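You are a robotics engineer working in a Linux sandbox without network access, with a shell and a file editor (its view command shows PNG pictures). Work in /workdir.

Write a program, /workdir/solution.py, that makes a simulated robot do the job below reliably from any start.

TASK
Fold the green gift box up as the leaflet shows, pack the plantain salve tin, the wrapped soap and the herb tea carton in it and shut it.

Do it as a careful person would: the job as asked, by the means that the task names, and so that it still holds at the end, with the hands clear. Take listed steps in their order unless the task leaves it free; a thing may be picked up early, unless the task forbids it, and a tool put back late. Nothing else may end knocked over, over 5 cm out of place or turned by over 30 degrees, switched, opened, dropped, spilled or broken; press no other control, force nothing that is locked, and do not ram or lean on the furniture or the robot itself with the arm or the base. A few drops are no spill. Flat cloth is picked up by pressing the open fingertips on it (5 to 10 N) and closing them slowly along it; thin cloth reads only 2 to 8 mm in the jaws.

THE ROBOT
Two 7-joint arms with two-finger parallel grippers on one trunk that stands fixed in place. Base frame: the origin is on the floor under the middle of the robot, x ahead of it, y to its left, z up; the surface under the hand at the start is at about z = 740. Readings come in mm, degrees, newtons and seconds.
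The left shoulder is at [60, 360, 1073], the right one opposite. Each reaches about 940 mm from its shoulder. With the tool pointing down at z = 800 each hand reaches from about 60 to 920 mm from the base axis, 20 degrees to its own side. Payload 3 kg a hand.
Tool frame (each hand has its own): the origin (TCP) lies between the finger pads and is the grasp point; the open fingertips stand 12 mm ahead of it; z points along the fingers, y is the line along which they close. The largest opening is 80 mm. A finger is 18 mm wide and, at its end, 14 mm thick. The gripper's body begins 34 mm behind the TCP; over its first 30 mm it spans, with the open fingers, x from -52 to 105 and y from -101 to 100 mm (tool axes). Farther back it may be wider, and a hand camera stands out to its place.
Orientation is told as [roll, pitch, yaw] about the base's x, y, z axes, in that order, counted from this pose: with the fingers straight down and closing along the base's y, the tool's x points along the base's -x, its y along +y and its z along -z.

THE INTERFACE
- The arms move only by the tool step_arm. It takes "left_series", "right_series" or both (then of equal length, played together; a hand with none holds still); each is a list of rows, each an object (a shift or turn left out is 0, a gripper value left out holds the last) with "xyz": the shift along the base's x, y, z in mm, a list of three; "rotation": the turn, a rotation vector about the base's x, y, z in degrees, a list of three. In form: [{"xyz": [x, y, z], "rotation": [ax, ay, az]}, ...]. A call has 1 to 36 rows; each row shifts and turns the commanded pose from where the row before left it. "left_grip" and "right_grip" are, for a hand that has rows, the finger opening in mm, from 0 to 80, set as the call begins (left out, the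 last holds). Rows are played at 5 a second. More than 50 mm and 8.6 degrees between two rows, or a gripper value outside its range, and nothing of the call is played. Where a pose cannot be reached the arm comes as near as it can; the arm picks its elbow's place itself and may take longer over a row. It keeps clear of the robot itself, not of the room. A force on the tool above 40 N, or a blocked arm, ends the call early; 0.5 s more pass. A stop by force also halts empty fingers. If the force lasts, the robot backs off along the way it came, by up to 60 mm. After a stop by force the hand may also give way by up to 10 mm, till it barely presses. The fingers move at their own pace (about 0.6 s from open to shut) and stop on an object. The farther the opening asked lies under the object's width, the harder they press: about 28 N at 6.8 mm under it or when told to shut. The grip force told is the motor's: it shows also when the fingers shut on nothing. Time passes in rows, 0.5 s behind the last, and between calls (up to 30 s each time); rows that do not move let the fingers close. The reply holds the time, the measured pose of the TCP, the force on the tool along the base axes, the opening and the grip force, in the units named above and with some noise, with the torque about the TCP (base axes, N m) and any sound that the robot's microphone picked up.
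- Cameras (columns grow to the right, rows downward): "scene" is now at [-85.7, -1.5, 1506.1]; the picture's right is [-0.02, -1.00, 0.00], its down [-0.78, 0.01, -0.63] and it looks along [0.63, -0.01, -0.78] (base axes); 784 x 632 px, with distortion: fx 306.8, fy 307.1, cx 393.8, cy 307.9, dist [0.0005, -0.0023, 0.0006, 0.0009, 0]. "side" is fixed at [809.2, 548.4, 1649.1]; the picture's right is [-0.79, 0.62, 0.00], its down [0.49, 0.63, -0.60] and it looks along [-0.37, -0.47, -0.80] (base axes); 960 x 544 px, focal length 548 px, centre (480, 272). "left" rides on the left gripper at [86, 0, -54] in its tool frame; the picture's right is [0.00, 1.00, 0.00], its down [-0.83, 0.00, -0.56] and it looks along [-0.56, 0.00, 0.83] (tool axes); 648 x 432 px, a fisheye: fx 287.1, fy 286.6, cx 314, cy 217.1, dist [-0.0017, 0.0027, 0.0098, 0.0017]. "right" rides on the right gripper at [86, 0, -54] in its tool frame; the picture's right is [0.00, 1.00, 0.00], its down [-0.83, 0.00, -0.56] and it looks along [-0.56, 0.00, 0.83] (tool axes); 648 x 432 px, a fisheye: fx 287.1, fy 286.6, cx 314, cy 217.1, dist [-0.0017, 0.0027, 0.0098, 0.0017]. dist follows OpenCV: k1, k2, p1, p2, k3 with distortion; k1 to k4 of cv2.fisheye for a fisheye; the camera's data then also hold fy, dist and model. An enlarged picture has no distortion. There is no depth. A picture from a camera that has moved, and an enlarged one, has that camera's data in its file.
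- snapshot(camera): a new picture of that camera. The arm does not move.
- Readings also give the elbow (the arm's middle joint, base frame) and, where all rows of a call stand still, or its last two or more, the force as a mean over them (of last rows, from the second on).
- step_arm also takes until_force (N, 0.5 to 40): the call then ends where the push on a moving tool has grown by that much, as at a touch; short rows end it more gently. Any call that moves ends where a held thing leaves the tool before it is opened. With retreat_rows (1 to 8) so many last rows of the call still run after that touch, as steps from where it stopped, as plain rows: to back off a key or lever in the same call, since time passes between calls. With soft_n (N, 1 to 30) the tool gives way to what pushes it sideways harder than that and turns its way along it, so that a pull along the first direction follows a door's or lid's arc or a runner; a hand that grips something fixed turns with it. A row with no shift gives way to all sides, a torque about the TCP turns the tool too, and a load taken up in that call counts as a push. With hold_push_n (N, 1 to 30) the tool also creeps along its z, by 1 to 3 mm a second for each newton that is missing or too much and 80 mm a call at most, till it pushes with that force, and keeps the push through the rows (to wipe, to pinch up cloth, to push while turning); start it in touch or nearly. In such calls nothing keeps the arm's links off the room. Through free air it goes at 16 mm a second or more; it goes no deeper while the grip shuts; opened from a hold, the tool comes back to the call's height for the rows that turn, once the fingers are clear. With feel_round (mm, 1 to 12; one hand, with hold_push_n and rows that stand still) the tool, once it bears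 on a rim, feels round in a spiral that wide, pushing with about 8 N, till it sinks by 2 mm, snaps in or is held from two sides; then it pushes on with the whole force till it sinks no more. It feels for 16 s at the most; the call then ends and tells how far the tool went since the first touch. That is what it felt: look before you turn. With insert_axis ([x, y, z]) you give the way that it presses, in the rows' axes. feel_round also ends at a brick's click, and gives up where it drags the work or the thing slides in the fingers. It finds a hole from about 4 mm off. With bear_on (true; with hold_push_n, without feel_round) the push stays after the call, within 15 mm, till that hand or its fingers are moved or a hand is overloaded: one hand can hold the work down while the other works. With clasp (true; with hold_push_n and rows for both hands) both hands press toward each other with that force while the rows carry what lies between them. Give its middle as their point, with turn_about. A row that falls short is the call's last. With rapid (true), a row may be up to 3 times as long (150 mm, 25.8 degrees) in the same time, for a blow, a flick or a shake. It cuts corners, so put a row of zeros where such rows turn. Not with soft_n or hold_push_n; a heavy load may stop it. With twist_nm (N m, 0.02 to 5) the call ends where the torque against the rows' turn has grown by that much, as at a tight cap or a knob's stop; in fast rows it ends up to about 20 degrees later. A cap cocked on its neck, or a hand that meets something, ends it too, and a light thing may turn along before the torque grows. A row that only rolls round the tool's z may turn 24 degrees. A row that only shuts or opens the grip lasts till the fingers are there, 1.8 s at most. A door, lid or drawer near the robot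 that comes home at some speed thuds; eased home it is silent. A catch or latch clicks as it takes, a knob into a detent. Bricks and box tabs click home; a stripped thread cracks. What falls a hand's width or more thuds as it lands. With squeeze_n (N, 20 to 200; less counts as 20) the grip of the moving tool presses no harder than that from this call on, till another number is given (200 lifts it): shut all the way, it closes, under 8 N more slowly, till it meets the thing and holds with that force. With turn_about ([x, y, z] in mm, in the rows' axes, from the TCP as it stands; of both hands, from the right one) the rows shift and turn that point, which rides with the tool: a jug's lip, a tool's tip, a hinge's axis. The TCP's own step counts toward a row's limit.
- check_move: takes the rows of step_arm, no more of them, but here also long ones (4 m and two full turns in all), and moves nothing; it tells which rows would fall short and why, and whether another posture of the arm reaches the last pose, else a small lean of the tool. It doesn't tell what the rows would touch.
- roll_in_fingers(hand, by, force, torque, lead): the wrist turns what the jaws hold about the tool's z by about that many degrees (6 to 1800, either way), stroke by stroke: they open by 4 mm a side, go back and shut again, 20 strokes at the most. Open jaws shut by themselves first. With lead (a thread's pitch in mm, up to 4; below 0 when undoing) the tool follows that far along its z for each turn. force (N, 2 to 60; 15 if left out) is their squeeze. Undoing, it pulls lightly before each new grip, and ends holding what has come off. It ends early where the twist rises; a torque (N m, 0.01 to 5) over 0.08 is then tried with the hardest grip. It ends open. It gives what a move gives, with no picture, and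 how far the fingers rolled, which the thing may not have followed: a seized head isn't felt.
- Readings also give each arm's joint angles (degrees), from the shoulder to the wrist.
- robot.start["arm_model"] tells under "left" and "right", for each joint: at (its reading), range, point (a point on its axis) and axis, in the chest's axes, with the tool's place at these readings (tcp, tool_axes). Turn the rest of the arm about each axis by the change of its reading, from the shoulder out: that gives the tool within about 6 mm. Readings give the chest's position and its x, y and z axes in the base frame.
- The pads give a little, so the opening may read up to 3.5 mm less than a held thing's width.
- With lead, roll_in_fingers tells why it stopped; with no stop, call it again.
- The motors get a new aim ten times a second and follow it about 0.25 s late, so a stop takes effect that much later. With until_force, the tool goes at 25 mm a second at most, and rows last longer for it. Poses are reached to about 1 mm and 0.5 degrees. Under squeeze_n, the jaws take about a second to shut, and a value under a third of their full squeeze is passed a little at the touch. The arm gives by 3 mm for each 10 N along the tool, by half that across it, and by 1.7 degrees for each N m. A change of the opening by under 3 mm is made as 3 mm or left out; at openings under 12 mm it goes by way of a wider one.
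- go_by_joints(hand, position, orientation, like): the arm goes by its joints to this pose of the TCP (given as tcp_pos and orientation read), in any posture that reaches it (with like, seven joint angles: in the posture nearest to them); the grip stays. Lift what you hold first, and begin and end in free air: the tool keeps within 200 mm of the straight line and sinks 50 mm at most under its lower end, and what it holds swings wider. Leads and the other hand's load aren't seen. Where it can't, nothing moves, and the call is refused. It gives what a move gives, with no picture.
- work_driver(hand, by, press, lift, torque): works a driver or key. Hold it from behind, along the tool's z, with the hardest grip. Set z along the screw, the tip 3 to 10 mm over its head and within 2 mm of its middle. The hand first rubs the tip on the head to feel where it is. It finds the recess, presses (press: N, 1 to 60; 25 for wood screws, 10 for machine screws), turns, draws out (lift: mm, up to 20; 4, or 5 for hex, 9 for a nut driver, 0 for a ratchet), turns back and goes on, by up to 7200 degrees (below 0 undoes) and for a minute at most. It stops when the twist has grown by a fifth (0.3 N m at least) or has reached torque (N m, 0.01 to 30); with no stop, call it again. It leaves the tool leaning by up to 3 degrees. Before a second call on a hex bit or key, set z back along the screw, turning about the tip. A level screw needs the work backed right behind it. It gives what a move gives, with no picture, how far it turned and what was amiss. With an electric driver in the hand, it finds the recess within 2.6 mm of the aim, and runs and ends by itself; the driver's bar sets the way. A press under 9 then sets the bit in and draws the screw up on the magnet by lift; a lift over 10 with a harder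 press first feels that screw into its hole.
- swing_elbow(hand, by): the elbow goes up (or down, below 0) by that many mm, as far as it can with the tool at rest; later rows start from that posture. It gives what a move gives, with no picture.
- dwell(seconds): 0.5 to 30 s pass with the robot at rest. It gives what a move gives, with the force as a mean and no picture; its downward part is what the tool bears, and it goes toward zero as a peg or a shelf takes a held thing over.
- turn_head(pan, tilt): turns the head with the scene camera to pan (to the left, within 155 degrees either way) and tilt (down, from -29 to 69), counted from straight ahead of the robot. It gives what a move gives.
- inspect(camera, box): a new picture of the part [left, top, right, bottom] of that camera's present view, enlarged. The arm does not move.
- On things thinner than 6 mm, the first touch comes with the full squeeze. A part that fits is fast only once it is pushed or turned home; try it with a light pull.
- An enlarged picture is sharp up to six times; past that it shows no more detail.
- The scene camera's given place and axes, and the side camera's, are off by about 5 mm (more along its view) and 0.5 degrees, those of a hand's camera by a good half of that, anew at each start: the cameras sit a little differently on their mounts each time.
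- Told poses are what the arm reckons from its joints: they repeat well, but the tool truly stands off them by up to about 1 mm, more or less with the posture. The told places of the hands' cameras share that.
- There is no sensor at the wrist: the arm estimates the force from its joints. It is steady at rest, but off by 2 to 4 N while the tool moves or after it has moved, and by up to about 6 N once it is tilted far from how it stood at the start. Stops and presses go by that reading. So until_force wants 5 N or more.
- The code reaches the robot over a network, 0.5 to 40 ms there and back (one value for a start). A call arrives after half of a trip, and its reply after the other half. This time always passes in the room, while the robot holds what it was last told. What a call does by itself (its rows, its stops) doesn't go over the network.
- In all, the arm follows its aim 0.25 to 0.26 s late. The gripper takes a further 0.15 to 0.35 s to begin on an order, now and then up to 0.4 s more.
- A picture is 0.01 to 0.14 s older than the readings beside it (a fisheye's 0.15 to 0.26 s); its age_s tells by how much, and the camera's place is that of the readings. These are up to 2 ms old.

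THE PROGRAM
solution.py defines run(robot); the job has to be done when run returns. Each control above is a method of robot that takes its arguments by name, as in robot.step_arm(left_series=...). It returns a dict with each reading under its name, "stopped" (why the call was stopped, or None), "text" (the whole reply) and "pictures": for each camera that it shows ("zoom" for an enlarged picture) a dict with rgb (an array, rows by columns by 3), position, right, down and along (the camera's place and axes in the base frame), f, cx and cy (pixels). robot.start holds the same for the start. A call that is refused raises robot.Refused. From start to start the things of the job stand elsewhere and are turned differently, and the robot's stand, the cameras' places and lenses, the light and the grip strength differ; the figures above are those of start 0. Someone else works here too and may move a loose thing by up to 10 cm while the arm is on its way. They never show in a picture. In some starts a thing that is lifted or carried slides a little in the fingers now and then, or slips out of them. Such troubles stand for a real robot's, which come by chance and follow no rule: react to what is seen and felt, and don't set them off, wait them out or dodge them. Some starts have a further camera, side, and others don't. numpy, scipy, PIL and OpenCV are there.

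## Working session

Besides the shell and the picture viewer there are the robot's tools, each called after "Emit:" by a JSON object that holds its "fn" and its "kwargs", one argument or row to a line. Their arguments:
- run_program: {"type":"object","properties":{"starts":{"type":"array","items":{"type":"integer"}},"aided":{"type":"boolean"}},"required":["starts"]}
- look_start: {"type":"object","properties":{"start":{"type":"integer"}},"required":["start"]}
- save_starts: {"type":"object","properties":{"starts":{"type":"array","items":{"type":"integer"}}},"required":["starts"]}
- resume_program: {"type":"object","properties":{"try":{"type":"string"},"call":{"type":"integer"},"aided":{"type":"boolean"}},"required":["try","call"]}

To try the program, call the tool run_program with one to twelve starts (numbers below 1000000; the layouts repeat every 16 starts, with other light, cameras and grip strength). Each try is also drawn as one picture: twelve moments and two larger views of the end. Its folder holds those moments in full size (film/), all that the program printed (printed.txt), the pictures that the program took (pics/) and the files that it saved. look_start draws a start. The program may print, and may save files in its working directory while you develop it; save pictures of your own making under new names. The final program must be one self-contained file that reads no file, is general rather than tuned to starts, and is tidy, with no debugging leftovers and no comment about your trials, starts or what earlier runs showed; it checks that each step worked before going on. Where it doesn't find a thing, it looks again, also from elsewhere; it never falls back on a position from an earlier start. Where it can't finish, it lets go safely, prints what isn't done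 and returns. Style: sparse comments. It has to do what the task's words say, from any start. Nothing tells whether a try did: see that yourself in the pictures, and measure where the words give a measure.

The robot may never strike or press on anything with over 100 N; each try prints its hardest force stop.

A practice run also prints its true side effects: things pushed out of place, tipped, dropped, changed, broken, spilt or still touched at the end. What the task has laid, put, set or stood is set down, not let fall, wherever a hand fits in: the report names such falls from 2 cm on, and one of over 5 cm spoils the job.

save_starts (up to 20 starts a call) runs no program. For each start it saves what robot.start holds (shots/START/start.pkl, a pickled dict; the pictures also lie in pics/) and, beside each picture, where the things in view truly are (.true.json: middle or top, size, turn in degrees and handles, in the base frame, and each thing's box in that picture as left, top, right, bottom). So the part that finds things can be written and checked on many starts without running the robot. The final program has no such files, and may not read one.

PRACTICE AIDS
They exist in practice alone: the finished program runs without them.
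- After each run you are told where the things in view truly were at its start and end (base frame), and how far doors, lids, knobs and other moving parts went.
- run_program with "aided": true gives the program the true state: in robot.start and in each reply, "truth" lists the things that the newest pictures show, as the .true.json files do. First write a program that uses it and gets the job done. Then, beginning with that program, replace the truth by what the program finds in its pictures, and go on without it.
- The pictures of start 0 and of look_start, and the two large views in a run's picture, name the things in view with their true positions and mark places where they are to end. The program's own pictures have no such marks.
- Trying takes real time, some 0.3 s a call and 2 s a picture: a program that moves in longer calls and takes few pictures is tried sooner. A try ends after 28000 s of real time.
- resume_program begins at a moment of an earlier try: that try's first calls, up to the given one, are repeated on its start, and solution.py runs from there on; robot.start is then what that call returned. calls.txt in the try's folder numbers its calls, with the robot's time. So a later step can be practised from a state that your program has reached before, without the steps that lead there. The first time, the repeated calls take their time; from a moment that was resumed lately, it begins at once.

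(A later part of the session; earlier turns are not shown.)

```bash
cd /workdir && ls && wc -l src/* solution.py && ls runs | tail -20 && cat runs/086_start51/printed.txt && ls runs/086_start51 runs/086_start51/pics | head -120
```

```text
__pycache__
c.sh
chk.py
dev.sh
dry.py
ds.py
e.sh
ed.py
exp.py
final.sh
full.py
geo.py
keep
kin.py
l.sh
lib.py
mk.sh
mont.py
ortho.py
pics
runs
same.py
shifts.py
shots
solution.py
src
st.py
start0
state.py
sts.py
summ.py
t1.py
t2.py
t3.py
t4.py
t5.py
t6.py
t7.py
t8.py
t9.py
v
vlib.py
w.sh
z.sh
   139 src/a_model.py
   166 src/b_arms.py
   307 src/c_sight.py
   136 src/d_bench.py
   332 src/e_fold.py
   169 src/f_pack.py
   103 src/g_job.py
   117 src/y_dev.py
    13 src/z_run.py
  1340 solution.py
  2822 total
083_start47
084_start40
085_start39
085_start40
085_start46
085_start48
085_start49
085_start50
085_start52
085_start58
086_start51
086_start53
086_start54
086_start55
086_start56
086_start57
086_start59
086_start60
086_start61
086_start62
Stopped: fold_wing does not leave the card folded. Not done: shut the lid
runs/086_start51:
calls.txt
film
film.png
pics
printed.txt
solution.py

runs/086_start51/pics:
000_left.json
000_left.png
000_right.json
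000_right.png
000_scene.json
000_scene.png
000_side.json
000_side.png
005_scene.json
005_scene.png
006_zoom.json
006_zoom.png
007_zoom.json
007_zoom.png
009_zoom.json
009_zoom.png
010_zoom.json
010_zoom.png
013_zoom.json
013_zoom.png
014_zoom.json
014_zoom.png
015_zoom.json
015_zoom.png
020_zoom.json
020_zoom.png
021_zoom.json
021_zoom.png
022_zoom.json
022_zoom.png
023_zoom.json
023_zoom.png
024_zoom.json
024_zoom.png
028_zoom.json
028_zoom.png
044_zoom.json
044_zoom.png
045_zoom.json
045_zoom.png
046_zoom.json
046_zoom.png
047_zoom.json
047_zoom.png
048_zoom.json
048_zoom.png
052_zoom.json
052_zoom.png
068_zoom.json
068_zoom.png
069_zoom.json
069_zoom.png
070_zoom.json
070_zoom.png
071_zoom.json
071_zoom.png
072_zoom.json
072_zoom.png
076_zoom.json
076_zoom.png
092_zoom.json
092_zoom.png
093_zoom.json
093_zoom.png
094_zoom.json
094_zoom.png
095_zoom.json
095_zoom.png
107_zoom.json
107_zoom.png
108_zoom.json
108_zoom.png
109_zoom.json
109_zoom.png
110_zoom.json
110_zoom.png
121_zoom.json
121_zoom.png
122_zoom.json
122_zoom.png
123_zoom.json
123_zoom.png
124_zoom.json
124_zoom.png
135_zoom.json
135_zoom.png
136_zoom.json
136_zoom.png
137_zoom.json
137_zoom.png
138_zoom.json
138_zoom.png
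163_zoom.json
163_zoom.png
189_zoom.json
189_zoom.png
208_zoom.json
208_zoom.png
241_zoom.json
241_zoom.png
269_zoom.json
269_zoom.png
297_zoom.json
297_zoom.png
323_zoom.json
323_zoom.png
364_zoom.json
364_zoom.png
390_zoom.json
390_zoom.png
403_zoom.json
```

```bash
cd /workdir && cat src/g_job.py src/z_run.py
```

```text
class Job(Folding, Packing):
    """Takes the steps in the leaflet's order, checks each and repeats it if need be."""

    def attempt(self, step, *args):
        try:
            step(*args)
        except (Trouble, self.robot.Refused) as trouble:
            print(f'{step.__name__}: {trouble}')
            self.let_go()
            return False
        self.rest()
        return True

    def stroke(self, wanted, step, *args):
        """Makes a stroke that should leave creases at the wanted angles, and looks at what it did."""
        self.loose += [name for name in wanted if name not in self.loose]
        if self.box.folds['back'] > 75:
            self.attempt(self.straighten) or self.look()
        self.attempt(step, *args)
        self.look(wanted, {name: (a + self.box.folds[name]) / 2 for name, a in wanted.items()})

    def crease(self, wanted, slack, step, *args):
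        for _ in range(4):
            self.stroke(wanted, step, *args)
            if all(self.box.folds[name] > a - slack for name, a in wanted.items()):
                return
        raise Trouble(f'{step.__name__} does not leave the card folded')

    def blank_in_place(self):
        x, y, _ = self.edge.local(self.box.world((0, 0, 0)))
        return abs(x - self.middle) < 15 and abs(y - JUT) < 4 and abs(wrap(self.box.yaw - self.edge.yaw)) < 2.5

    def lay_out(self):
        for _ in range(16):
            self.look()
            names, spots = self.in_the_way()
            if names:
                self.attempt(self.set_aside, names[0], spots)
            elif self.blank_in_place():
                return
            else:
                self.attempt(self.slide_blank)
        raise Trouble('the blank does not get to the edge of the table')

    def front_wall(self):
        if self.box.folds['front'] < 35:
            self.lay_out()
        self.fold_front()

    def fold(self):
        if not any(self.attempt(self.survey) for _ in range(3)):
            raise Trouble('the workplace cannot be made out')
        self.loose = [('front ear', s) for s in HAND]
        self.crease({'front': 86}, 6, self.front_wall)
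        self.loose += ['lid', *(('back ear', s) for s in HAND)]
        self.crease({'back': 89}, 6, self.fold_back)
        for s in (1, -1):
            self.crease({('front ear', s): 81, ('back ear', s): 81}, 12, self.fold_ears, s)
        for s in (1, -1):
            self.side(s)
        self.settle('front', 'back')

    def side(self, s):
        outer, inner = ('outer', s), ('inner', s)
        self.crease({outer: 49}, 12, self.raise_side, s)
        self.arms.clicks = 0
        for _ in range(3):
            if self.box.folds[inner] == 0:
                self.stroke({outer: 90}, self.roll_side, s)
        if self.arms.clicks < 2 or self.box.folds[outer] < 84:
            raise Trouble(f'the tabs of the {HAND[s]} wall do not click home')
        self.settle(outer, ('front ear', s), ('back ear', s))

    def settle(self, *names):
        self.box = self.box.but(dict.fromkeys(names, 90))
        self.loose = [name for name in self.loose if name not in names]

    def fill(self):
        for name in GOODS:
            for _ in range(5):
                self.attempt(self.stow, name)
                self.look()
                if self.packed(name):
                    break
            if not self.in_box(name):
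                raise Trouble(f'the {name} does not get into the box')
        for name in ('carton', 'soap') * 2:
            self.attempt(self.draw_in, name)

    def shut(self):
        self.crease({('wing', 1): 93}, 8, self.fold_wing, 1)
        self.crease({'tuck': 50}, 14, self.start_tuck)
        self.crease({('wing', -1): 93}, 8, self.fold_wing, -1)
        for _ in range(3):
            self.attempt(self.shut_lid)
            self.look_at_lid()
            if self.box.folds['lid'] > 86:
                return
            if self.box.folds['lid'] > 25:
                break
        raise Trouble('the lid does not stay shut')


def run(robot):
    job = Job(robot)
    steps = [(job.fold, 'fold the box up'), (job.fill, 'pack the goods'), (job.shut, 'shut the lid')]
    for done, (step, _) in enumerate(steps):
        try:
            step()
        except (Trouble, robot.Refused) as trouble:
            print(f'Stopped: {trouble}. Not done:', ', '.join(name for _, name in steps[done:]))
            job.let_go()
            return
    print('The box is folded, packed and shut.')
```

```bash
cd /workdir && cat src/a_model.py src/b_arms.py
```

```text
"""Folds a roll-end gift box from its flat blank, packs three things in it and shuts it.

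Box axes: X along the front wall, Y toward the lid, Z up, origin on the table under the middle of the floor.
Lengths are in mm, angles in degrees.
"""
from contextlib import suppress
from functools import cached_property

import cv2
import numpy as np
from scipy.optimize import least_squares
from scipy.spatial.transform import Rotation

TABLE_Z = 740.0
CARD = 3.0
AXES = {'x': (1, 0, 0), 'y': (0, 1, 0), 'z': (0, 0, 1)}
HAND = {-1: 'left', 1: 'right'}


def vec(*v):
    return np.hstack(v).astype(float)


def unit(v):
    return v / np.linalg.norm(v, axis=-1, keepdims=True)


def sin(a):
    return np.sin(np.radians(a))


def cos(a):
    return np.cos(np.radians(a))


def wrap(a, period=360):
    return (a + period / 2) % period - period / 2


def rot(axis, a):
    x, y, z = AXES[axis] if isinstance(axis, str) else axis
    k = np.array([[0, -z, y], [z, 0, -x], [-y, x, 0]], float)
    return np.eye(3) + sin(a) * k + (1 - cos(a)) * k @ k


def mirrored(half):
    return half + [(-x, y) for x, y in half[::-1]]


def make_panels():
    """name: (parent, point on the crease, axis of the fold, outline in the flat blank)"""
    notch = [(10.5 * cos(a), -108.6 + 10.5 * sin(a)) for a in (75, 45, 20, 0)]
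    corner = [(55.5 + 22 * cos(a), 239 + 22 * sin(a)) for a in (0, 22.5, 45, 67.5, 90)]
    ear = [(90, 55.5), (133.5, 55.5), (138, 59.6), (138, 90.9), (113.2, 105.5), (90, 107)]
    inner = [(157.1, 49.4), (211, 46.4), (211, 37), (214, 35), (214, 19), (211, 17)]
    wing = [(82, 112), (92, 114), (102, 119), (112, 128), (122, 141), (130, 154.5), (130, 187), (82, 204)]
    panels = {
        'floor': (None, (0, 0), (0, 0), mirrored([(90, -52.4), (93.2, -52.4), (93.2, 52.4), (90, 52.4)])),
        'front': ('floor', (0, -52.4), (-1, 0), mirrored(notch + [(90, -108.6), (90, -52.4)])),
        'back': ('floor', (0, 52.4), (1, 0), mirrored([(90, 52.4), (90, 109.5), (82, 109.5)])),
        'lid': ('back', (0, 109.5), (1, 0), mirrored([(82, 109.5), (82, 211)])),
        'tuck': ('lid', (0, 211), (1, 0), mirrored([(77.5, 211)] + corner)),
    }
    for s in HAND:
        def side(points, t=1):
            return [(s * x, t * y) for x, y in points]
        panels['front ear', s] = ('front', (90 * s, 0), (0, -s), side(ear, -1))
        panels['back ear', s] = ('back', (90 * s, 0), (0, -s), side(ear))
        panels['wing', s] = ('lid', (82 * s, 0), (0, -s), side(wing))
        panels['outer', s] = ('floor', (93.2 * s, 0), (0, -s),
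                              side([(93.2, -53.5), (150.2, -53.5), (150.2, 53.5), (93.2, 53.5)]))
        panels['top', s] = (('outer', s), (150.2 * s, 0), (0, -s),
                            side([(150.2, -49.7), (157.1, -49.4), (157.1, 49.4), (150.2, 49.7)]))
        panels['inner', s] = (('top', s), (157.1 * s, 0), (0, -s), side(inner) + side(inner[::-1], -1))
    return panels


PANELS = make_panels()
MIDDLE = vec(0, 40, 0)  # of the flat blank


class Box:
    """Where the box stands and how far each crease is folded."""

    def __init__(self, x, y, yaw, folds=None):
        self.x, self.y, self.yaw = x, y, yaw
        self.folds = dict(folds or dict.fromkeys(PANELS, 0.0))

    def but(self, folds):
        return Box(self.x, self.y, self.yaw, {**self.folds, **folds})

    def values(self, names):
        return vec(self.x, self.y, self.yaw, *(self.folds[name] for name in names))

    def with_values(self, values, names):
        return Box(*values[:3], {**self.folds, **dict(zip(names, values[3:]))})

    @property
    def axes(self):
        return rot('z', self.yaw)

    def world(self, p):
        return np.asarray(p, float) @ self.axes.T + (self.x, self.y, TABLE_Z)

    def local(self, p):
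        return (np.asarray(p, float) - (self.x, self.y, TABLE_Z)) @ self.axes

    @cached_property
    def frames(self):
        """For each panel, the turn and shift from the flat blank to box axes."""
        out = {None: (np.eye(3), np.zeros(3))}
        for name, (parent, point, axis, _) in PANELS.items():
            turn, shift = out[parent]
            fold, hinge = rot((*axis, 0), self.folds[name]), vec(*point, CARD / 2)
            out[name] = turn @ fold, shift + turn @ (hinge - fold @ hinge)
        return out

    def on(self, name, x, y, z=0.0):
        """A point of the flat blank, carried along by its panel, in box axes; z = 0 is the outer face."""
        turn, shift = self.frames[name]
        return turn @ vec(x, y, z) + shift

    def normal(self, name):
        """Points from a panel's outer face to its inner one."""
        return self.frames[name][0][:, 2]

    def placed(self):
        """The turns and shifts of all panels from the flat blank to the base frame."""
        turns, shifts = zip(*(self.frames[name] for name in PANELS))
        return self.axes @ np.array(turns), self.world(shifts)

    def carry(self, panels, flat):
        turns, shifts = self.placed()
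        return np.einsum('nij,nj->ni', turns[panels], flat) + shifts[panels]

    def faces(self, eye):
        """For each panel, the z of the face that is turned to the eye."""
        turns, shifts = self.placed()
        return CARD * (((eye - shifts) * turns[:, :, 2]).sum(axis=1) > 0)

TIP = 12.0  # from the TCP to the fingertips
DOWN = np.diag([-1.0, 1.0, -1.0])


class Trouble(Exception):
    """A step did not work out."""


def stance(spin=0, right=0, front=0):
    """A hand's axes in box axes. Unspun it closes along X with its camera in front; it leans right and to the front."""
    return rot('x', front) @ rot('y', right) @ rot('z', 90 + spin) @ DOWN


def from_side(s, lean):
    """Reaching in from side s, closing along Y, camera on top."""
    return stance(-90 * s, lean * s)


def camera_out(s, lean=0):
    """Upright on side s, closing along Y, camera away from the box."""
    return stance(90 * s, lean * s)


class Arms:
    """Moves the fingertips through poses, each a point and a matrix of tool axes in the base frame."""

    def __init__(self, robot):
        self.robot, self.reply = robot, robot.start
        self.aim = {s: self.pose(s) for s in HAND}
        self.bearing, self.clicks = {}, 0

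    def pose(self, s):
        axes = Rotation.from_euler('xyz', self.reply[HAND[s] + '_orientation'], degrees=True).as_matrix() @ DOWN
        return vec(self.reply[HAND[s] + '_tcp_pos']) + TIP * axes[:, 2], axes

    def force(self, s):
        return vec(self.reply[HAND[s] + '_ft_force'])

    def opening(self, s):
        return self.reply[HAND[s] + '_grip_width']

    def grips(self, s):
        return self.opening(s) > 1.5 and self.reply[HAND[s] + '_finger_force'] > 8

    def take(self, reply):
        self.reply = reply
        self.clicks += sum(line.count('click') for line in reply['text'].splitlines() if 'heard' in line)

    def wait(self, seconds):
        self.take(self.robot.dwell(seconds=seconds))

    @staticmethod
    def split(s, axes):
        """Lean (a rotation vector) and spin, the spin within the range of that hand's wrist."""
        lean = Rotation.align_vectors([axes[:, 2]], [(0, 0, -1)])[0]
        flat = lean.as_matrix().T @ axes @ DOWN
        spin = np.degrees(np.arctan2(flat[1, 0], flat[0, 0]))
        return vec(*lean.as_rotvec(degrees=True), wrap(spin - 50 * s) + 50 * s)

    @staticmethod
    def uncramped(s, point, axes):
        """Moves an upright pose in free air ahead if it is nearer to the shoulder than the elbow can bend."""
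        if point[2] < TABLE_Z + 125 or axes[2, 2] > -cos(20):
            return point, axes
        return vec(max(point[0], np.interp(-s * point[1], (100, 250), (330, 420))), point[1:]), axes

    def between(self, s, a, b, n):
        u, v = self.split(s, a[1]), self.split(s, b[1])
        for t in np.arange(1, n + 1) / n:
            w = u + t * (v - u)
            lean = Rotation.from_rotvec(w[:3], degrees=True).as_matrix()
            yield a[0] + t * (b[0] - a[0]), lean @ rot('z', w[3]) @ DOWN

    def plan(self, ways, step):
        """Cuts the ways into rows, equally many for both hands."""
        tracks = {s: [self.aim[s]] for s in ways}
        for i in range(max(map(len, ways.values()))):
            legs = {s: (tracks[s][-1], self.uncramped(s, *way[min(i, len(way) - 1)])) for s, way in ways.items()}
            shift = max(np.linalg.norm(b[0] - a[0]) for a, b in legs.values())
            turn = max(np.linalg.norm(self.split(s, b[1]) - self.split(s, a[1])) for s, (a, b) in legs.items())
            rows = int(np.ceil(max(1, shift / step, turn / 6.5) - 1e-6))
            for s, (a, b) in legs.items():
                tracks[s] += self.between(s, a, b, rows)
        return tracks

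    def play(self, tracks, grip, options):
        """Plays one call's worth of rows. Returns why it stopped, if it did."""
        call = {HAND[s] + '_grip': float(width) for s, width in grip.items()}
        for s, track in tracks.items():
            call[HAND[s] + '_series'] = [{'xyz': (q - p - TIP * (b - a)[:, 2]).tolist(),
                                          'rotation': Rotation.from_matrix(b @ a.T).as_rotvec(degrees=True).tolist()}
                                         for (p, a), (q, b) in zip(track, track[1:])]
        self.take(self.robot.step_arm(**call, **options))
        stopped, text = self.reply['stopped'], self.reply['text']
        short = [s for s in tracks if HAND[s] + ' hand out of reach' in text]
        for s, track in tracks.items():
            self.aim[s] = self.pose(s) if stopped or s in short else track[-1]
        if any(np.linalg.norm(self.aim[s][0] - tracks[s][-1][0]) > 10 for s in short):
            return stopped or 'out of reach'
        return stopped

    def move(self, ways, step=40, grip=None, carrying=False, **options):
        """ways: for each hand a list of poses, passed in step with the other's. Returns why it stopped, if it did.

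        Fingers that bear on the card can chatter and trip the force stop; it then goes on more slowly.
        """
        tracks, grip, jolts = self.plan(ways, step), grip or {}, 0
        self.bearing = {s: force for s, force in self.bearing.items() if s not in ways}
        while min(map(len, tracks.values())) > 1:
            part = {s: track[:37] for s, track in tracks.items()}
            stopped = self.play(part, grip, options)
            if not stopped:
                tracks = {s: track[36:] for s, track in tracks.items()}
                continue
            if 'passed its limit' in stopped and jolts < 3:
                jolts, step = jolts + 1, min(step, 8)
            elif carrying or 'left the tool' not in stopped:
                return stopped
            self.bear_again()
            away = sum(np.linalg.norm([p - self.aim[s][0] for p, _ in part[s][:-1]], axis=1) for s in ways)
            tracks = self.plan({s: track[away.argmin() + 1:] for s, track in tracks.items()}, step)
        return None

    def bear_again(self):
        """A stop makes a holding hand give way."""
        for s, force in list(self.bearing.items()):
            aim = self.aim[s]
            self.wait(0.5)
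            self.aim[s] = self.pose(s)
            self.bear(s, force)
            self.aim[s] = aim

    def go(self, ways, step=40, grip=None, **options):
        stopped = self.move(ways, step, grip, **options)
        if stopped:
            raise Trouble(f'a move was cut short: {stopped}')

    def swing(self, s, pose, like):
        """Goes by the joints, into the posture nearest to like (given for the right arm)."""
        point, axes = pose
        self.reply = self.robot.go_by_joints(
            hand=HAND[s], position=(point - TIP * axes[:, 2]).tolist(),
            orientation=Rotation.from_matrix(axes @ DOWN).as_euler('xyz', degrees=True).tolist(),
            like=(vec(like) * (s, 1, s, 1, s, 1, s)).tolist())
        self.aim[s] = self.pose(s) if self.reply['stopped'] else pose

    def set_grip(self, s, width, rows=5, **options):
        self.go({s: [self.aim[s]] * rows}, grip={s: width}, **options)

    def shifted(self, s, *shift):
        return self.aim[s][0] + vec(*shift), self.aim[s][1]

    def bear(self, s, force):
        """Leaves the hand pressing down with this force."""
        for _ in range(8):
            missing = force - self.force(s)[2]
            if missing > 2.5:
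                self.go({s: [self.shifted(s, 0, 0, -missing / 3)]}, 2.5)
        self.bearing[s] = force

    def lift_off(self, s, height):
        sunk = self.pose(s)[0][2] - self.aim[s][0][2]
        self.go({s: [self.shifted(s, 0, 0, dz) for dz in (*np.linspace(1, sunk + 3, 5), sunk + height, sunk + height)]})
        if np.linalg.norm(self.pose(s)[0] - self.aim[s][0]) > 3:
            self.aim[s] = self.pose(s)
```

```bash
cd /workdir && cat src/c_sight.py src/d_bench.py
```

```text
GOODS = {'soap': (70, 44, 18), 'carton': (76, 42, 19), 'tin': (53, 53, 18)}
BORDERS = {'soap': (63, 37.6, 1), 'carton': (68.5, 36, -1), 'tin': (41.5, 41.5, -1)}  # length, width, light or dark

# Tints are (log R/G, log B/G); those of the goods count from the wood's.
WOOD = vec(0.34, -0.4)
TINTS = {'soap': vec(-0.03, 0.67), 'carton': vec(-0.03, -0.7), 'tin': vec(-0.19, 0.22)}
TINTS_IN_BOX = {'soap': vec(-0.12, 0.62), 'carton': vec(-0.13, -0.8), 'tin': vec(-0.27, 0.14), 'card': vec(-0.62, 0.03)}
GREEN = 0.07


class View:
    """An undistorted picture and its camera."""

    def __init__(self, picture, error):
        self.f, self.centre = picture['f'], vec(picture['cx'], picture['cy']) - 0.5
        self.told = vec(picture['position']), np.array([picture[axis] for axis in ('right', 'down', 'along')], float)
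        self.correct(error)
        logs = np.log(cv2.GaussianBlur(np.float32(picture['rgb']), (0, 0), 0.7) + 4)
        self.light, self.tint = np.logaddexp(logs[..., 0], 3), logs[..., ::2] - logs[..., 1:2]
        wood = (self.tint[..., 0] > 0.2) & (abs(self.tint[..., 1] + 0.47) < 0.22) & (picture['rgb'][..., 0] < 245)
        if wood.sum() > 500:  # the table top, the lightest wood in sight, tells the colour cast
            wood &= self.light >= np.percentile(self.light[wood], 60)
            self.tint -= np.median(self.tint[wood], axis=0) - WOOD
        self.green = -self.tint.max(axis=2) - GREEN

    def correct(self, error):
        """error: the camera's shift and turn on its mount."""
        eye, axes = self.told
        self.eye, self.axes = eye + error[:3] @ axes, Rotation.from_rotvec(error[3:], degrees=True).as_matrix() @ axes

    def project(self, points):
        rays = (points - self.eye) @ self.axes.T
        return self.centre + self.f * rays[..., :2] / np.maximum(rays[..., 2:], 1)

    def pixel_size(self, points):
        return (points - self.eye) @ self.axes[2] / self.f


def sample(image, pixels):
    return cv2.remap(image, np.float32(np.clip(pixels, -9, 9999)), None, cv2.INTER_LINEAR, borderValue=(np.nan,) * 4)


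def grid(xs, ys, z):
    return np.stack(np.broadcast_arrays(xs[None], ys[:, None], z), axis=-1).astype(float)


def fill(image, polygon, value=1):
    cv2.fillPoly(image, [np.int32(np.round(np.asarray(polygon) * 16))], value, shift=4)
    return image


class Outline:
    """Points along the edges of all panels, and which of them a camera can see."""

    def __init__(self):
        self.map = np.full((1200, 1200), -1, np.int16)
        rows = []
        for k, (*_, corners) in enumerate(PANELS.values()):
            corners = np.array(corners, float)
            fill(self.map, 2 * corners + 600, k)
            turning = np.sign(cv2.contourArea(np.float32(corners), True))
            for a, b in zip(corners, np.roll(corners, -1, axis=0)):
                n = int(np.linalg.norm(b - a) / 4)
                rows += [(k, *(a + (b - a) * (i + 0.5) / n), *unit(b - a) * turning) for i in range(n)]
        rows = np.array(rows)
        self.panel, self.flat = rows[:, 0].astype(int), rows[:, 1:3]
        self.along = np.c_[rows[:, 3:], np.zeros(len(rows))]
        self.outward = np.cross(self.along, (0, 0, 1))
        self.cut = self.panel_at(self.flat + 1.2 * self.outward[:, :2]) < 0

    def panel_at(self, flat):
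        column, row = np.int32(np.clip(2 * flat + 600.5, 0, 1199)).T
        return self.map[row, column].T

    def hits(self, turns, shifts, eye, points):
        """How far in front of each point its line of sight meets each panel; NaN where it misses."""
        start, ends = (eye - shifts)[:, None] @ turns, (points - shifts[:, None]) @ turns
        part = (CARD / 2 - start[..., 2]) / (ends - start + 1e-9)[..., 2]
        inside = self.panel_at((start + part[..., None] * (ends - start))[..., :2]) == np.arange(len(turns))[:, None]
        return np.where(inside, (1 - part) * np.linalg.norm(points - eye, axis=1), np.nan)

    def seen(self, box, view):
        """Where a green face should end in the picture: panels, points of the flat blank, and the way out in pixels."""
        turns, shifts = box.placed()
        flat = np.c_[self.flat, box.faces(view.eye)[self.panel]]
        points = box.carry(self.panel, flat)
        along, outward = (np.einsum('nij,nj->ni', turns[self.panel], v) for v in (self.along, self.outward))
        sight = unit(points - view.eye)
        aside = unit(np.cross(sight, along))
        breadth = (aside * outward).sum(axis=1)
        aside *= np.sign(breadth)[:, None]
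        hidden = (self.hits(turns, shifts, view.eye, points - aside) > 3).any(axis=0)
        beside = self.hits(turns, shifts, view.eye, points + 3.5 * aside)
        cut_shows = self.cut & ((outward * sight).sum(axis=1) < -0.4) & ~(beside > 3).any(axis=0)
        shown = ~hidden & (abs(breadth) > 0.08) & (np.isnan(beside).all(axis=0) | cut_shows)
        pixels = view.project(points)
        normals = unit(view.project(points + along) - pixels) @ ((0, 1), (-1, 0))
        normals *= np.sign((normals * (view.project(points + aside) - pixels)).sum(axis=1))[:, None]
        shown &= (pixels > 3).all(axis=1) & (pixels < vec(view.green.shape[::-1]) - 4).all(axis=1)
        return self.panel[shown], flat[shown], normals[shown]


OUTLINE = Outline()


class Edges:
    """Pairs the edges that a box should show with the nearest ones in a picture."""

    def __init__(self, box, view, reach):
        panel, flat, normals = OUTLINE.seen(box, view)
        if len(panel) < 20:
            raise Trouble('the box is out of sight')
        points = box.carry(panel, flat)
        size, pixels = view.pixel_size(points), view.project(points)
        steps = np.arange(-reach - 1, reach + 0.1, 0.5)
        green = sample(view.green, pixels[:, None] + (steps / size[:, None])[..., None] * normals[:, None])
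        before, after = green[:, 2:-1], green[:, 3:]
        ends = (green[:, :-3] > 0) & (before > 0) & (after <= 0)
        offsets = np.where(ends, steps[2:-1] + 0.5 * before / np.where(ends, before - after, 1), np.inf)
        offset = offsets[np.arange(len(panel)), abs(offsets).argmin(axis=1)]
        found = np.isfinite(offset)
        self.view, self.share, self.score = view, found.mean(), found.sum() - (~found).sum()
        self.panel, self.flat, self.normals, self.size = panel[found], flat[found], normals[found], size[found]
        self.pixels = pixels[found] + (offset[found] / self.size + 0.5)[:, None] * self.normals

    def gaps(self, box):
        expected = self.view.project(box.carry(self.panel, self.flat))
        return ((expected - self.pixels) * self.normals).sum(axis=1) * self.size


def silhouette(box, view, shrink):
    image = np.zeros((view.green.shape[0] // shrink, view.green.shape[1] // shrink), np.uint8)
    for (*_, corners), turn, shift, z in zip(PANELS.values(), *box.placed(), box.faces(view.eye)):
        fill(image, (view.project(np.array(corners) @ turn.T[:2] + z * turn[:, 2] + shift) + 0.5) / shrink - 0.5)
    return image


def green_mask(view, shrink):
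    rows, columns = (n // shrink for n in view.green.shape)
    green = view.green[:rows * shrink, :columns * shrink] > 0
    return np.float32(green.reshape(rows, shrink, columns, shrink).mean(axis=(1, 3)))


def fit_silhouette(view, guess, loose):
    """Moves the box, then also its loose folds, one value at a time until it covers the green best."""
    worth = 0.4 - green_mask(view, 3)
    start = values = guess.values(loose)

    def cost(v):
        return (worth * silhouette(guess.with_values(v, loose), view, 3)).sum() + abs(v - start)[3:].sum()
    best = cost(values)
    for step in (8, 8, 4, 4, 2, 2, 1):
        for axis in np.eye(len(values)):
            for change in (step * axis, -step * axis):
                while (trial := cost(values + change)) < best:
                    best, values = trial, values + change
    return guess.with_values(values, loose)


def fit_edges(view, box, loose, reaches=(12, 8, 5, 3)):
    start = box.values(loose)
    for reach in reaches:
        edges = Edges(box, view, reach)
        fit = least_squares(lambda v: np.r_[edges.gaps(box.with_values(v, loose)), 0.1 * (v - start)],
                            box.values(loose), loss='soft_l1', f_scale=reach / 6, max_nfev=12)
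        box = box.with_values(fit.x, loose)
    return box


def fit_box(view, guesses, loose):
    """The fit whose edges show best: a panel in front of another one shows only by its cut edge."""
    fits = [fit_edges(view, fit_silhouette(view, guess, loose), loose) for guess in guesses]
    return max(fits, key=lambda box: Edges(box, view, 2).score)


def search_box(view, box):
    """Finds a box of this shape anywhere in the picture."""
    worth, found = green_mask(view, 4) - 0.5, []
    rows, columns = worth.shape
    padded = np.pad(worth, ((rows // 2,) * 2, (columns // 2,) * 2), constant_values=-0.5)
    for yaw in range(0, 360, 6):
        trial = Box(box.x, box.y, yaw, box.folds)
        for _ in range(2):
            shape = np.float32(silhouette(trial, view, 4))
            _, score, _, corner = cv2.minMaxLoc(cv2.matchTemplate(padded, shape, cv2.TM_CCORR))
            middle = trial.world(MIDDLE)
            pixel = view.project(middle) + 4 * (vec(corner) - (columns // 2, rows // 2))
            ray = vec((pixel - view.centre) / view.f, 1) @ view.axes
            dx, dy, _ = view.eye + ray * (TABLE_Z - view.eye[2]) / ray[2] - middle
            trial = Box(trial.x + dx, trial.y + dy, yaw, box.folds)
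        found.append((score, trial))
    return max(found, key=lambda result: result[0])[1]


def fit_cameras(shots, blank):
    """Finds how each camera sits on its mount from (camera, view) pairs that all show the flat blank."""
    cameras = sorted({camera for camera, _ in shots})
    spread = np.concatenate([vec(5, 5, 8, 0.5, 0.5, 0.5) * (1 if camera == 'scene' else 0.55) for camera in cameras])
    edges = [Edges(fit_box(view, [blank], []), view, 5) for _, view in shots]

    def misfit(v):
        errors = dict(zip(cameras, v[3:].reshape(-1, 6)))
        for camera, view in shots:
            view.correct(errors[camera])
        gaps = np.concatenate([e.gaps(Box(*v[:3])) for e in edges])
        return np.r_[gaps / (1 + gaps ** 2) ** 0.25, 3 * v[3:] / spread]
    values = np.r_[blank.values([]), 0 * spread]
    for _ in range(2):
        values = least_squares(misfit, values, max_nfev=15).x
        misfit(values)
        edges = [Edges(Box(*values[:3]), view, 2.5) for _, view in shots]
    if min(e.share for e in edges) < 0.6:
        raise Trouble('the cameras disagree about the blank')
    return Box(*values[:3]), dict(zip(cameras, values[3:].reshape(-1, 6)))


def line_strength(view, frame, lengths, depths):
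    """For lines on the table along the frame's X, over how much of their length the colour changes sharply."""
    pixels = view.project(frame.world(grid(lengths, depths, 0)))
    colour = sample(np.dstack([view.light, 1.5 * view.tint]), pixels)
    colour[sample(view.green, pixels) > 0] = np.nan
    kernel = np.float32(np.repeat((0.4, -1.33, 0, 1.33, -0.4), (3, 3, 1, 3, 3)))[:, None]
    steps = np.tanh(np.linalg.norm(cv2.filter2D(colour, -1, kernel), axis=2)) ** 2
    return np.nansum(steps, axis=1) / (np.isfinite(steps).sum(axis=1) + 20)


def find_front_edge(views):
    """A frame on the table's front edge, straight ahead of the robot, with Y into the table."""
    lengths, depths = np.arange(-350, 300, 5.0), np.arange(280, 640, 1.5)  # beyond the robot's own trunk
    scores = {yaw: np.prod([line_strength(view, Box(0, 0, yaw), lengths, depths) for view in views], axis=0)
              for yaw in np.arange(-108, -72, 0.5)}
    yaw = max(scores, key=lambda yaw: scores[yaw].max())
    if scores[yaw].max() < 0.33 ** len(views):
        raise Trouble("the table's edge is not to be seen")
    return Box(depths[scores[yaw].argmax()] / -sin(yaw), 0, yaw)


def find_right_end(view, edge):
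    depths = np.arange(-750, -200, 1.5)
    scores = line_strength(view, Box(edge.x, edge.y, edge.yaw + 90), np.arange(10, 280, 2.0), depths)
    return -depths[scores.argmax()] if scores.max() > 0.25 else 750


def likeness(view, name, boxed):
    tint, own = view.tint - WOOD, TINTS[name]
    if boxed:
        nearest = np.argmin([np.linalg.norm(tint - other, axis=2) for other in TINTS_IN_BOX.values()], axis=0)
        return np.float32(nearest == list(TINTS_IN_BOX).index(name))
    other = (view.green > 0) | {'tin': tint @ (1, 1) > 0.35, 'soap': tint @ (1, 1) < 0.2, 'carton': False}[name]
    return np.float32(np.where(other, 0, np.clip(tint @ own / (own @ own), 0, 1)))


def outline_of(name, length, width):
    if name == 'tin':
        return np.array([(width / 2 * cos(a), width / 2 * sin(a), 0) for a in range(0, 360, 12)])
    return np.array([(x, y, 0) for x, y in mirrored([(width / 2, -length / 2), (width / 2, length / 2)])])


def find_good(view, name, box, frame, xs, ys):
    """Score, place and yaw of the best match on this grid of the frame, which is the box for a thing in it."""
    (length, width, height), boxed = GOODS[name], frame is box
    like = likeness(view, name, boxed)
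    if boxed:
        rim = box.world([(x, y, 58) for x, y in mirrored([(84, -48), (84, 50)])])
        like[fill(np.zeros(like.shape, np.uint8), view.project(rim)) == 0] = np.nan
    else:
        like[silhouette(box, view, 1) > 0] = 0
    shape = outline_of(name, *((50, 50) if name == 'tin' else (length, width)))
    lean = 0 if boxed or name == 'tin' else height / 2
    z = CARD * boxed + height - lean

    def match(xs, ys, yaws):
        step, spots = xs[1] - xs[0], grid(xs, ys, z)
        image = np.nan_to_num(sample(like, view.project(frame.world(spots))), nan=0.5)
        sight = spots.mean(axis=(0, 1)) - frame.local(view.eye)
        half, results = int(70 / step), []
        for yaw in yaws[:1] if name == 'tin' else yaws:
            corners = np.vstack([shape @ rot('z', yaw).T + t * lean * sight / sight[2] for t in (-1, 1)])[:, :2]
            hull = cv2.convexHull(np.float32(corners))[:, 0]
            inside = fill(np.zeros((2 * half + 1,) * 2, np.uint8), hull / step + half)
            around = (cv2.distanceTransform(1 - inside, cv2.DIST_L2, 5) < 9 / step) & (inside == 0)
            _, score, _, (i, j) = cv2.minMaxLoc(cv2.filter2D(image, -1, inside / inside.sum() - around / around.sum()))
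            results.append((score, xs[i], ys[j], yaw))
        return max(results)
    _, x, y, yaw = match(xs, ys, np.arange(0, 180, 15))
    near = np.arange(-70, 70, 0.7)
    score, x, y, yaw = match(x + near, y + near, np.arange(yaw - 30, yaw + 30, 1.5))
    return score, frame.world((x, y, 0)), frame.yaw + yaw


def fit_border(view, name, spot, yaw):
    """Refines a find on the thin line round the label, which glare and shadows do not shift."""
    (length, width, shade), step, frame = BORDERS[name], 0.35, Box(*spot[:2], 0)
    near = step * np.arange(-180, 181)
    light = np.nan_to_num(sample(view.light, view.project(frame.world(grid(near, near, GOODS[name][2])))))
    disc = cv2.getStructuringElement(cv2.MORPH_ELLIPSE, (9, 9))
    lines = np.tanh(8 * cv2.morphologyEx(shade * light, cv2.MORPH_TOPHAT, disc))
    results = []
    for turn in [yaw] if name == 'tin' else yaw + np.arange(-12, 12, 0.75):
        corners = (outline_of(name, length, width) @ rot('z', turn).T)[:, :2] / step + 120
        border = cv2.polylines(np.zeros((241, 241), np.float32), [np.int32(np.round(corners * 16))], True, 1, shift=4)
        _, score, _, corner = cv2.minMaxLoc(cv2.matchTemplate(lines, border / border.sum(), cv2.TM_CCORR))
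        results.append((score, *step * (vec(corner) - 60), turn))
    score, x, y, yaw = max(results)
    return score, frame.world((x, y, 0)), yaw

UPRIGHT = (0, -15, 0, 142, 0, 52, 0)
LEANING_IN = (25, 20, 35, 140, -115, 65, -15)
JUT = 72  # from the table's edge to the middle of the box's floor while it is folded


def touching(point, normal, axes, opening=0.0):
    """Where the fingertips have to be so that they touch a face at this point when they push along the normal."""
    corners = np.array([(x, y * (opening / 2 + 14.5), z) for x, z in ((-9, -3), (-6, 0), (6, 0), (9, -3))
                        for y in (-1, 1)]) @ axes.T
    return point - normal * (corners @ normal).max()


def sweep(a, b, step=5):
    return np.linspace(a, b, int(abs(b - a) / step) + 2)


class Bench:
    """What is known of the table and the box, and the moves and looks that every step needs."""

    def __init__(self, robot):
        self.robot, self.arms = robot, Arms(robot)
        self.errors = dict.fromkeys(('scene', 'left', 'right'), np.zeros(6))
        self.head = self.box = self.edge = self.right_end = self.middle = None
        self.moved = set()  # goods that have been set aside
        self.loose = []  # creases that have been bent and that nothing holds yet

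    def at(self, point, axes):
        return self.box.world(point), self.box.axes @ axes

    def here(self, s):
        return self.box.local(self.arms.aim[s][0])

    def offset(self, s, *shift):
        return self.arms.shifted(s, self.box.axes @ vec(*shift))

    def press(self, s, x, y, axes, opening, force=22, via=None):
        rest = touching(vec(x, y, CARD), vec(0, 0, -1), axes, opening)
        way = [*(via or [rest + (0, 0, 80)]), rest + (0, 0, 11)]
        self.arms.go({s: [self.at(p, axes) for p in way]}, grip={s: opening})
        self.arms.go({s: [self.at(rest - (0, 0, 1), axes)]}, 3)
        self.arms.bear(s, force)

    def stand_by(self, s, axes, other=None):
        """Brings a hand to its side of the box, and the other one too if its axes are given."""
        poses = {s: axes} if other is None else {s: axes, -s: other}
        self.arms.go({t: [self.at((250 * t, -40, 150), poses[t])] for t in poses})

    def rest(self, *sides):
        """Takes the hands out of the head camera's way."""
        homes = {s: (vec(480, -400 * s, 980), DOWN) for s in sides or HAND}
        raised = {s: self.arms.shifted(s, 0, 0, max(0, 880 - self.arms.aim[s][0][2])) for s in homes}
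        self.arms.move({s: [raised[s], home] for s, home in homes.items()}, 45)
        for s, home in homes.items():
            with suppress(self.robot.Refused):
                self.arms.swing(s, home, UPRIGHT)

    def let_go(self):
        """Sets down what is held and draws both hands back, the one that holds the box down last."""
        for s in sorted(HAND, key=lambda s: (self.arms.grips(s), self.arms.force(s)[2])):
            point, axes = self.arms.aim[s]
            if self.arms.grips(s):
                self.arms.move({s: [(vec(point[:2], TABLE_Z + 9), axes)]}, 5, until_force=6)
            if axes[2, 2] < -cos(40):
                self.arms.move({s: [self.arms.aim[s]] * 5}, grip={s: min(80, self.arms.opening(s) + 25)})
            self.arms.move({s: [self.arms.shifted(s, -back * axes[:, 2]) for back in (4, 8, 12, 16, 80)]}, 20)
        self.rest()

    def zoom(self, camera, box):
        reply = self.robot.inspect(camera=camera, box=[int(v) for v in box])
        return View(reply['pictures']['zoom'], self.errors[camera])

    def turn_head(self, pan):
        self.robot.turn_head(pan=pan, tilt=50)
        self.head = View(self.robot.snapshot(camera='scene')['pictures']['scene'], self.errors['scene'])

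    def from_head(self, frame, xs, ys, zs=(0,)):
        pixels = self.head.project(frame.world([(x, y, z) for x in xs for y in ys for z in zs]))
        pixels = np.clip(pixels, 0, self.head.green.shape[::-1])
        return self.zoom('scene', (*pixels.min(axis=0), *pixels.max(axis=0)))

    def from_hand(self, s):
        return self.zoom(HAND[s], (110, 10, 520, 310))

    def search(self, box):
        for pan in (0, 30, -30):
            self.turn_head(pan)
            ahead = Box(600 * cos(pan), 600 * sin(pan), pan - 90, box.folds)
            view = self.from_head(ahead, (-480, 480), (-330, 400))
            box = fit_silhouette(view, search_box(view, ahead), [])
            if green_mask(view, 3)[silhouette(box, view, 3) > 0].mean() > 0.6:
                return box
        raise Trouble('the green box is not to be seen')

    def look(self, *guesses):
        """Measures where the box stands and how far the loose creases are folded; guesses are likely folds."""
        for _ in range(2):
            flat = all(self.box.but(folds).folds['back'] < 20 for folds in (*guesses, {}))
            upright = self.box.folds['back'] > 65
            view = self.from_head(self.box, (-240, 240), (-130, 110 if upright else 290), (0, 60 if flat else 215))
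            box = fit_box(view, [self.box.but(folds) for folds in (*guesses, {})], self.loose)
            self.seen(view, box, self.loose, guesses)
            if Edges(box, view, 2.5).share > 0.6:
                self.box = box
                return
            self.box = self.search(self.box.but(guesses[0] if guesses else {})).but(self.box.folds)
        raise Trouble('the box is in a shape that cannot be made out')

    def look_at_lid(self):
        """For the head camera a lid that is ajar lies within the outline of the box, so a hand looks from the side."""
        self.look({'lid': 90, 'tuck': 90})
        self.arms.go({-1: [self.at((-220, 0, 95), from_side(-1, 80))] * 3}, grip={-1: 80})
        view = self.from_hand(-1)
        self.rest(-1)
        worth = 0.4 - green_mask(view, 2)
        shapes = [self.box.but({'lid': lid, 'tuck': max(55, lid), ('wing', -1): 90, ('wing', 1): 90})
                  for lid in range(90, -10, -2)]
        self.box = min(shapes, key=lambda box: (worth * silhouette(box, view, 2)).sum())
        self.seen(view, self.box, ['lid', 'tuck'], ())

    def survey(self):
        """Finds the blank and the table's edges, and on the blank how the cameras sit."""
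        self.rest()
        self.box = self.search(Box(0, 0, 0))
        shots = [('scene', self.from_head(self.box, (-240, 240), (-130, 290)))]
        x, y, _ = self.box.world(MIDDLE)
        above = Box(min(x, 620), np.clip(y, -100, 100), -90)
        for depth, spin in ((-50, 0), (0, 90)):
            self.arms.go({s: [(above.world((135 * s, depth, 210)), above.axes @ stance(spin * s))] * 3 for s in HAND},
                         grip=dict.fromkeys(HAND, 80))
            shots += [(HAND[s], self.from_hand(s)) for s in HAND]
        self.box, self.errors = fit_cameras(shots, self.box)
        self.edge = find_front_edge([view for _, view in shots[-2:]])
        self.right_end = find_right_end(self.from_head(self.edge, (150, 750), (0, 350)), self.edge)
        self.middle = np.clip(self.right_end - 385, -80, 0)
        self.note(f'edge {self.edge.x:.1f} {self.edge.yaw} end {self.right_end} {self.errors}')
```

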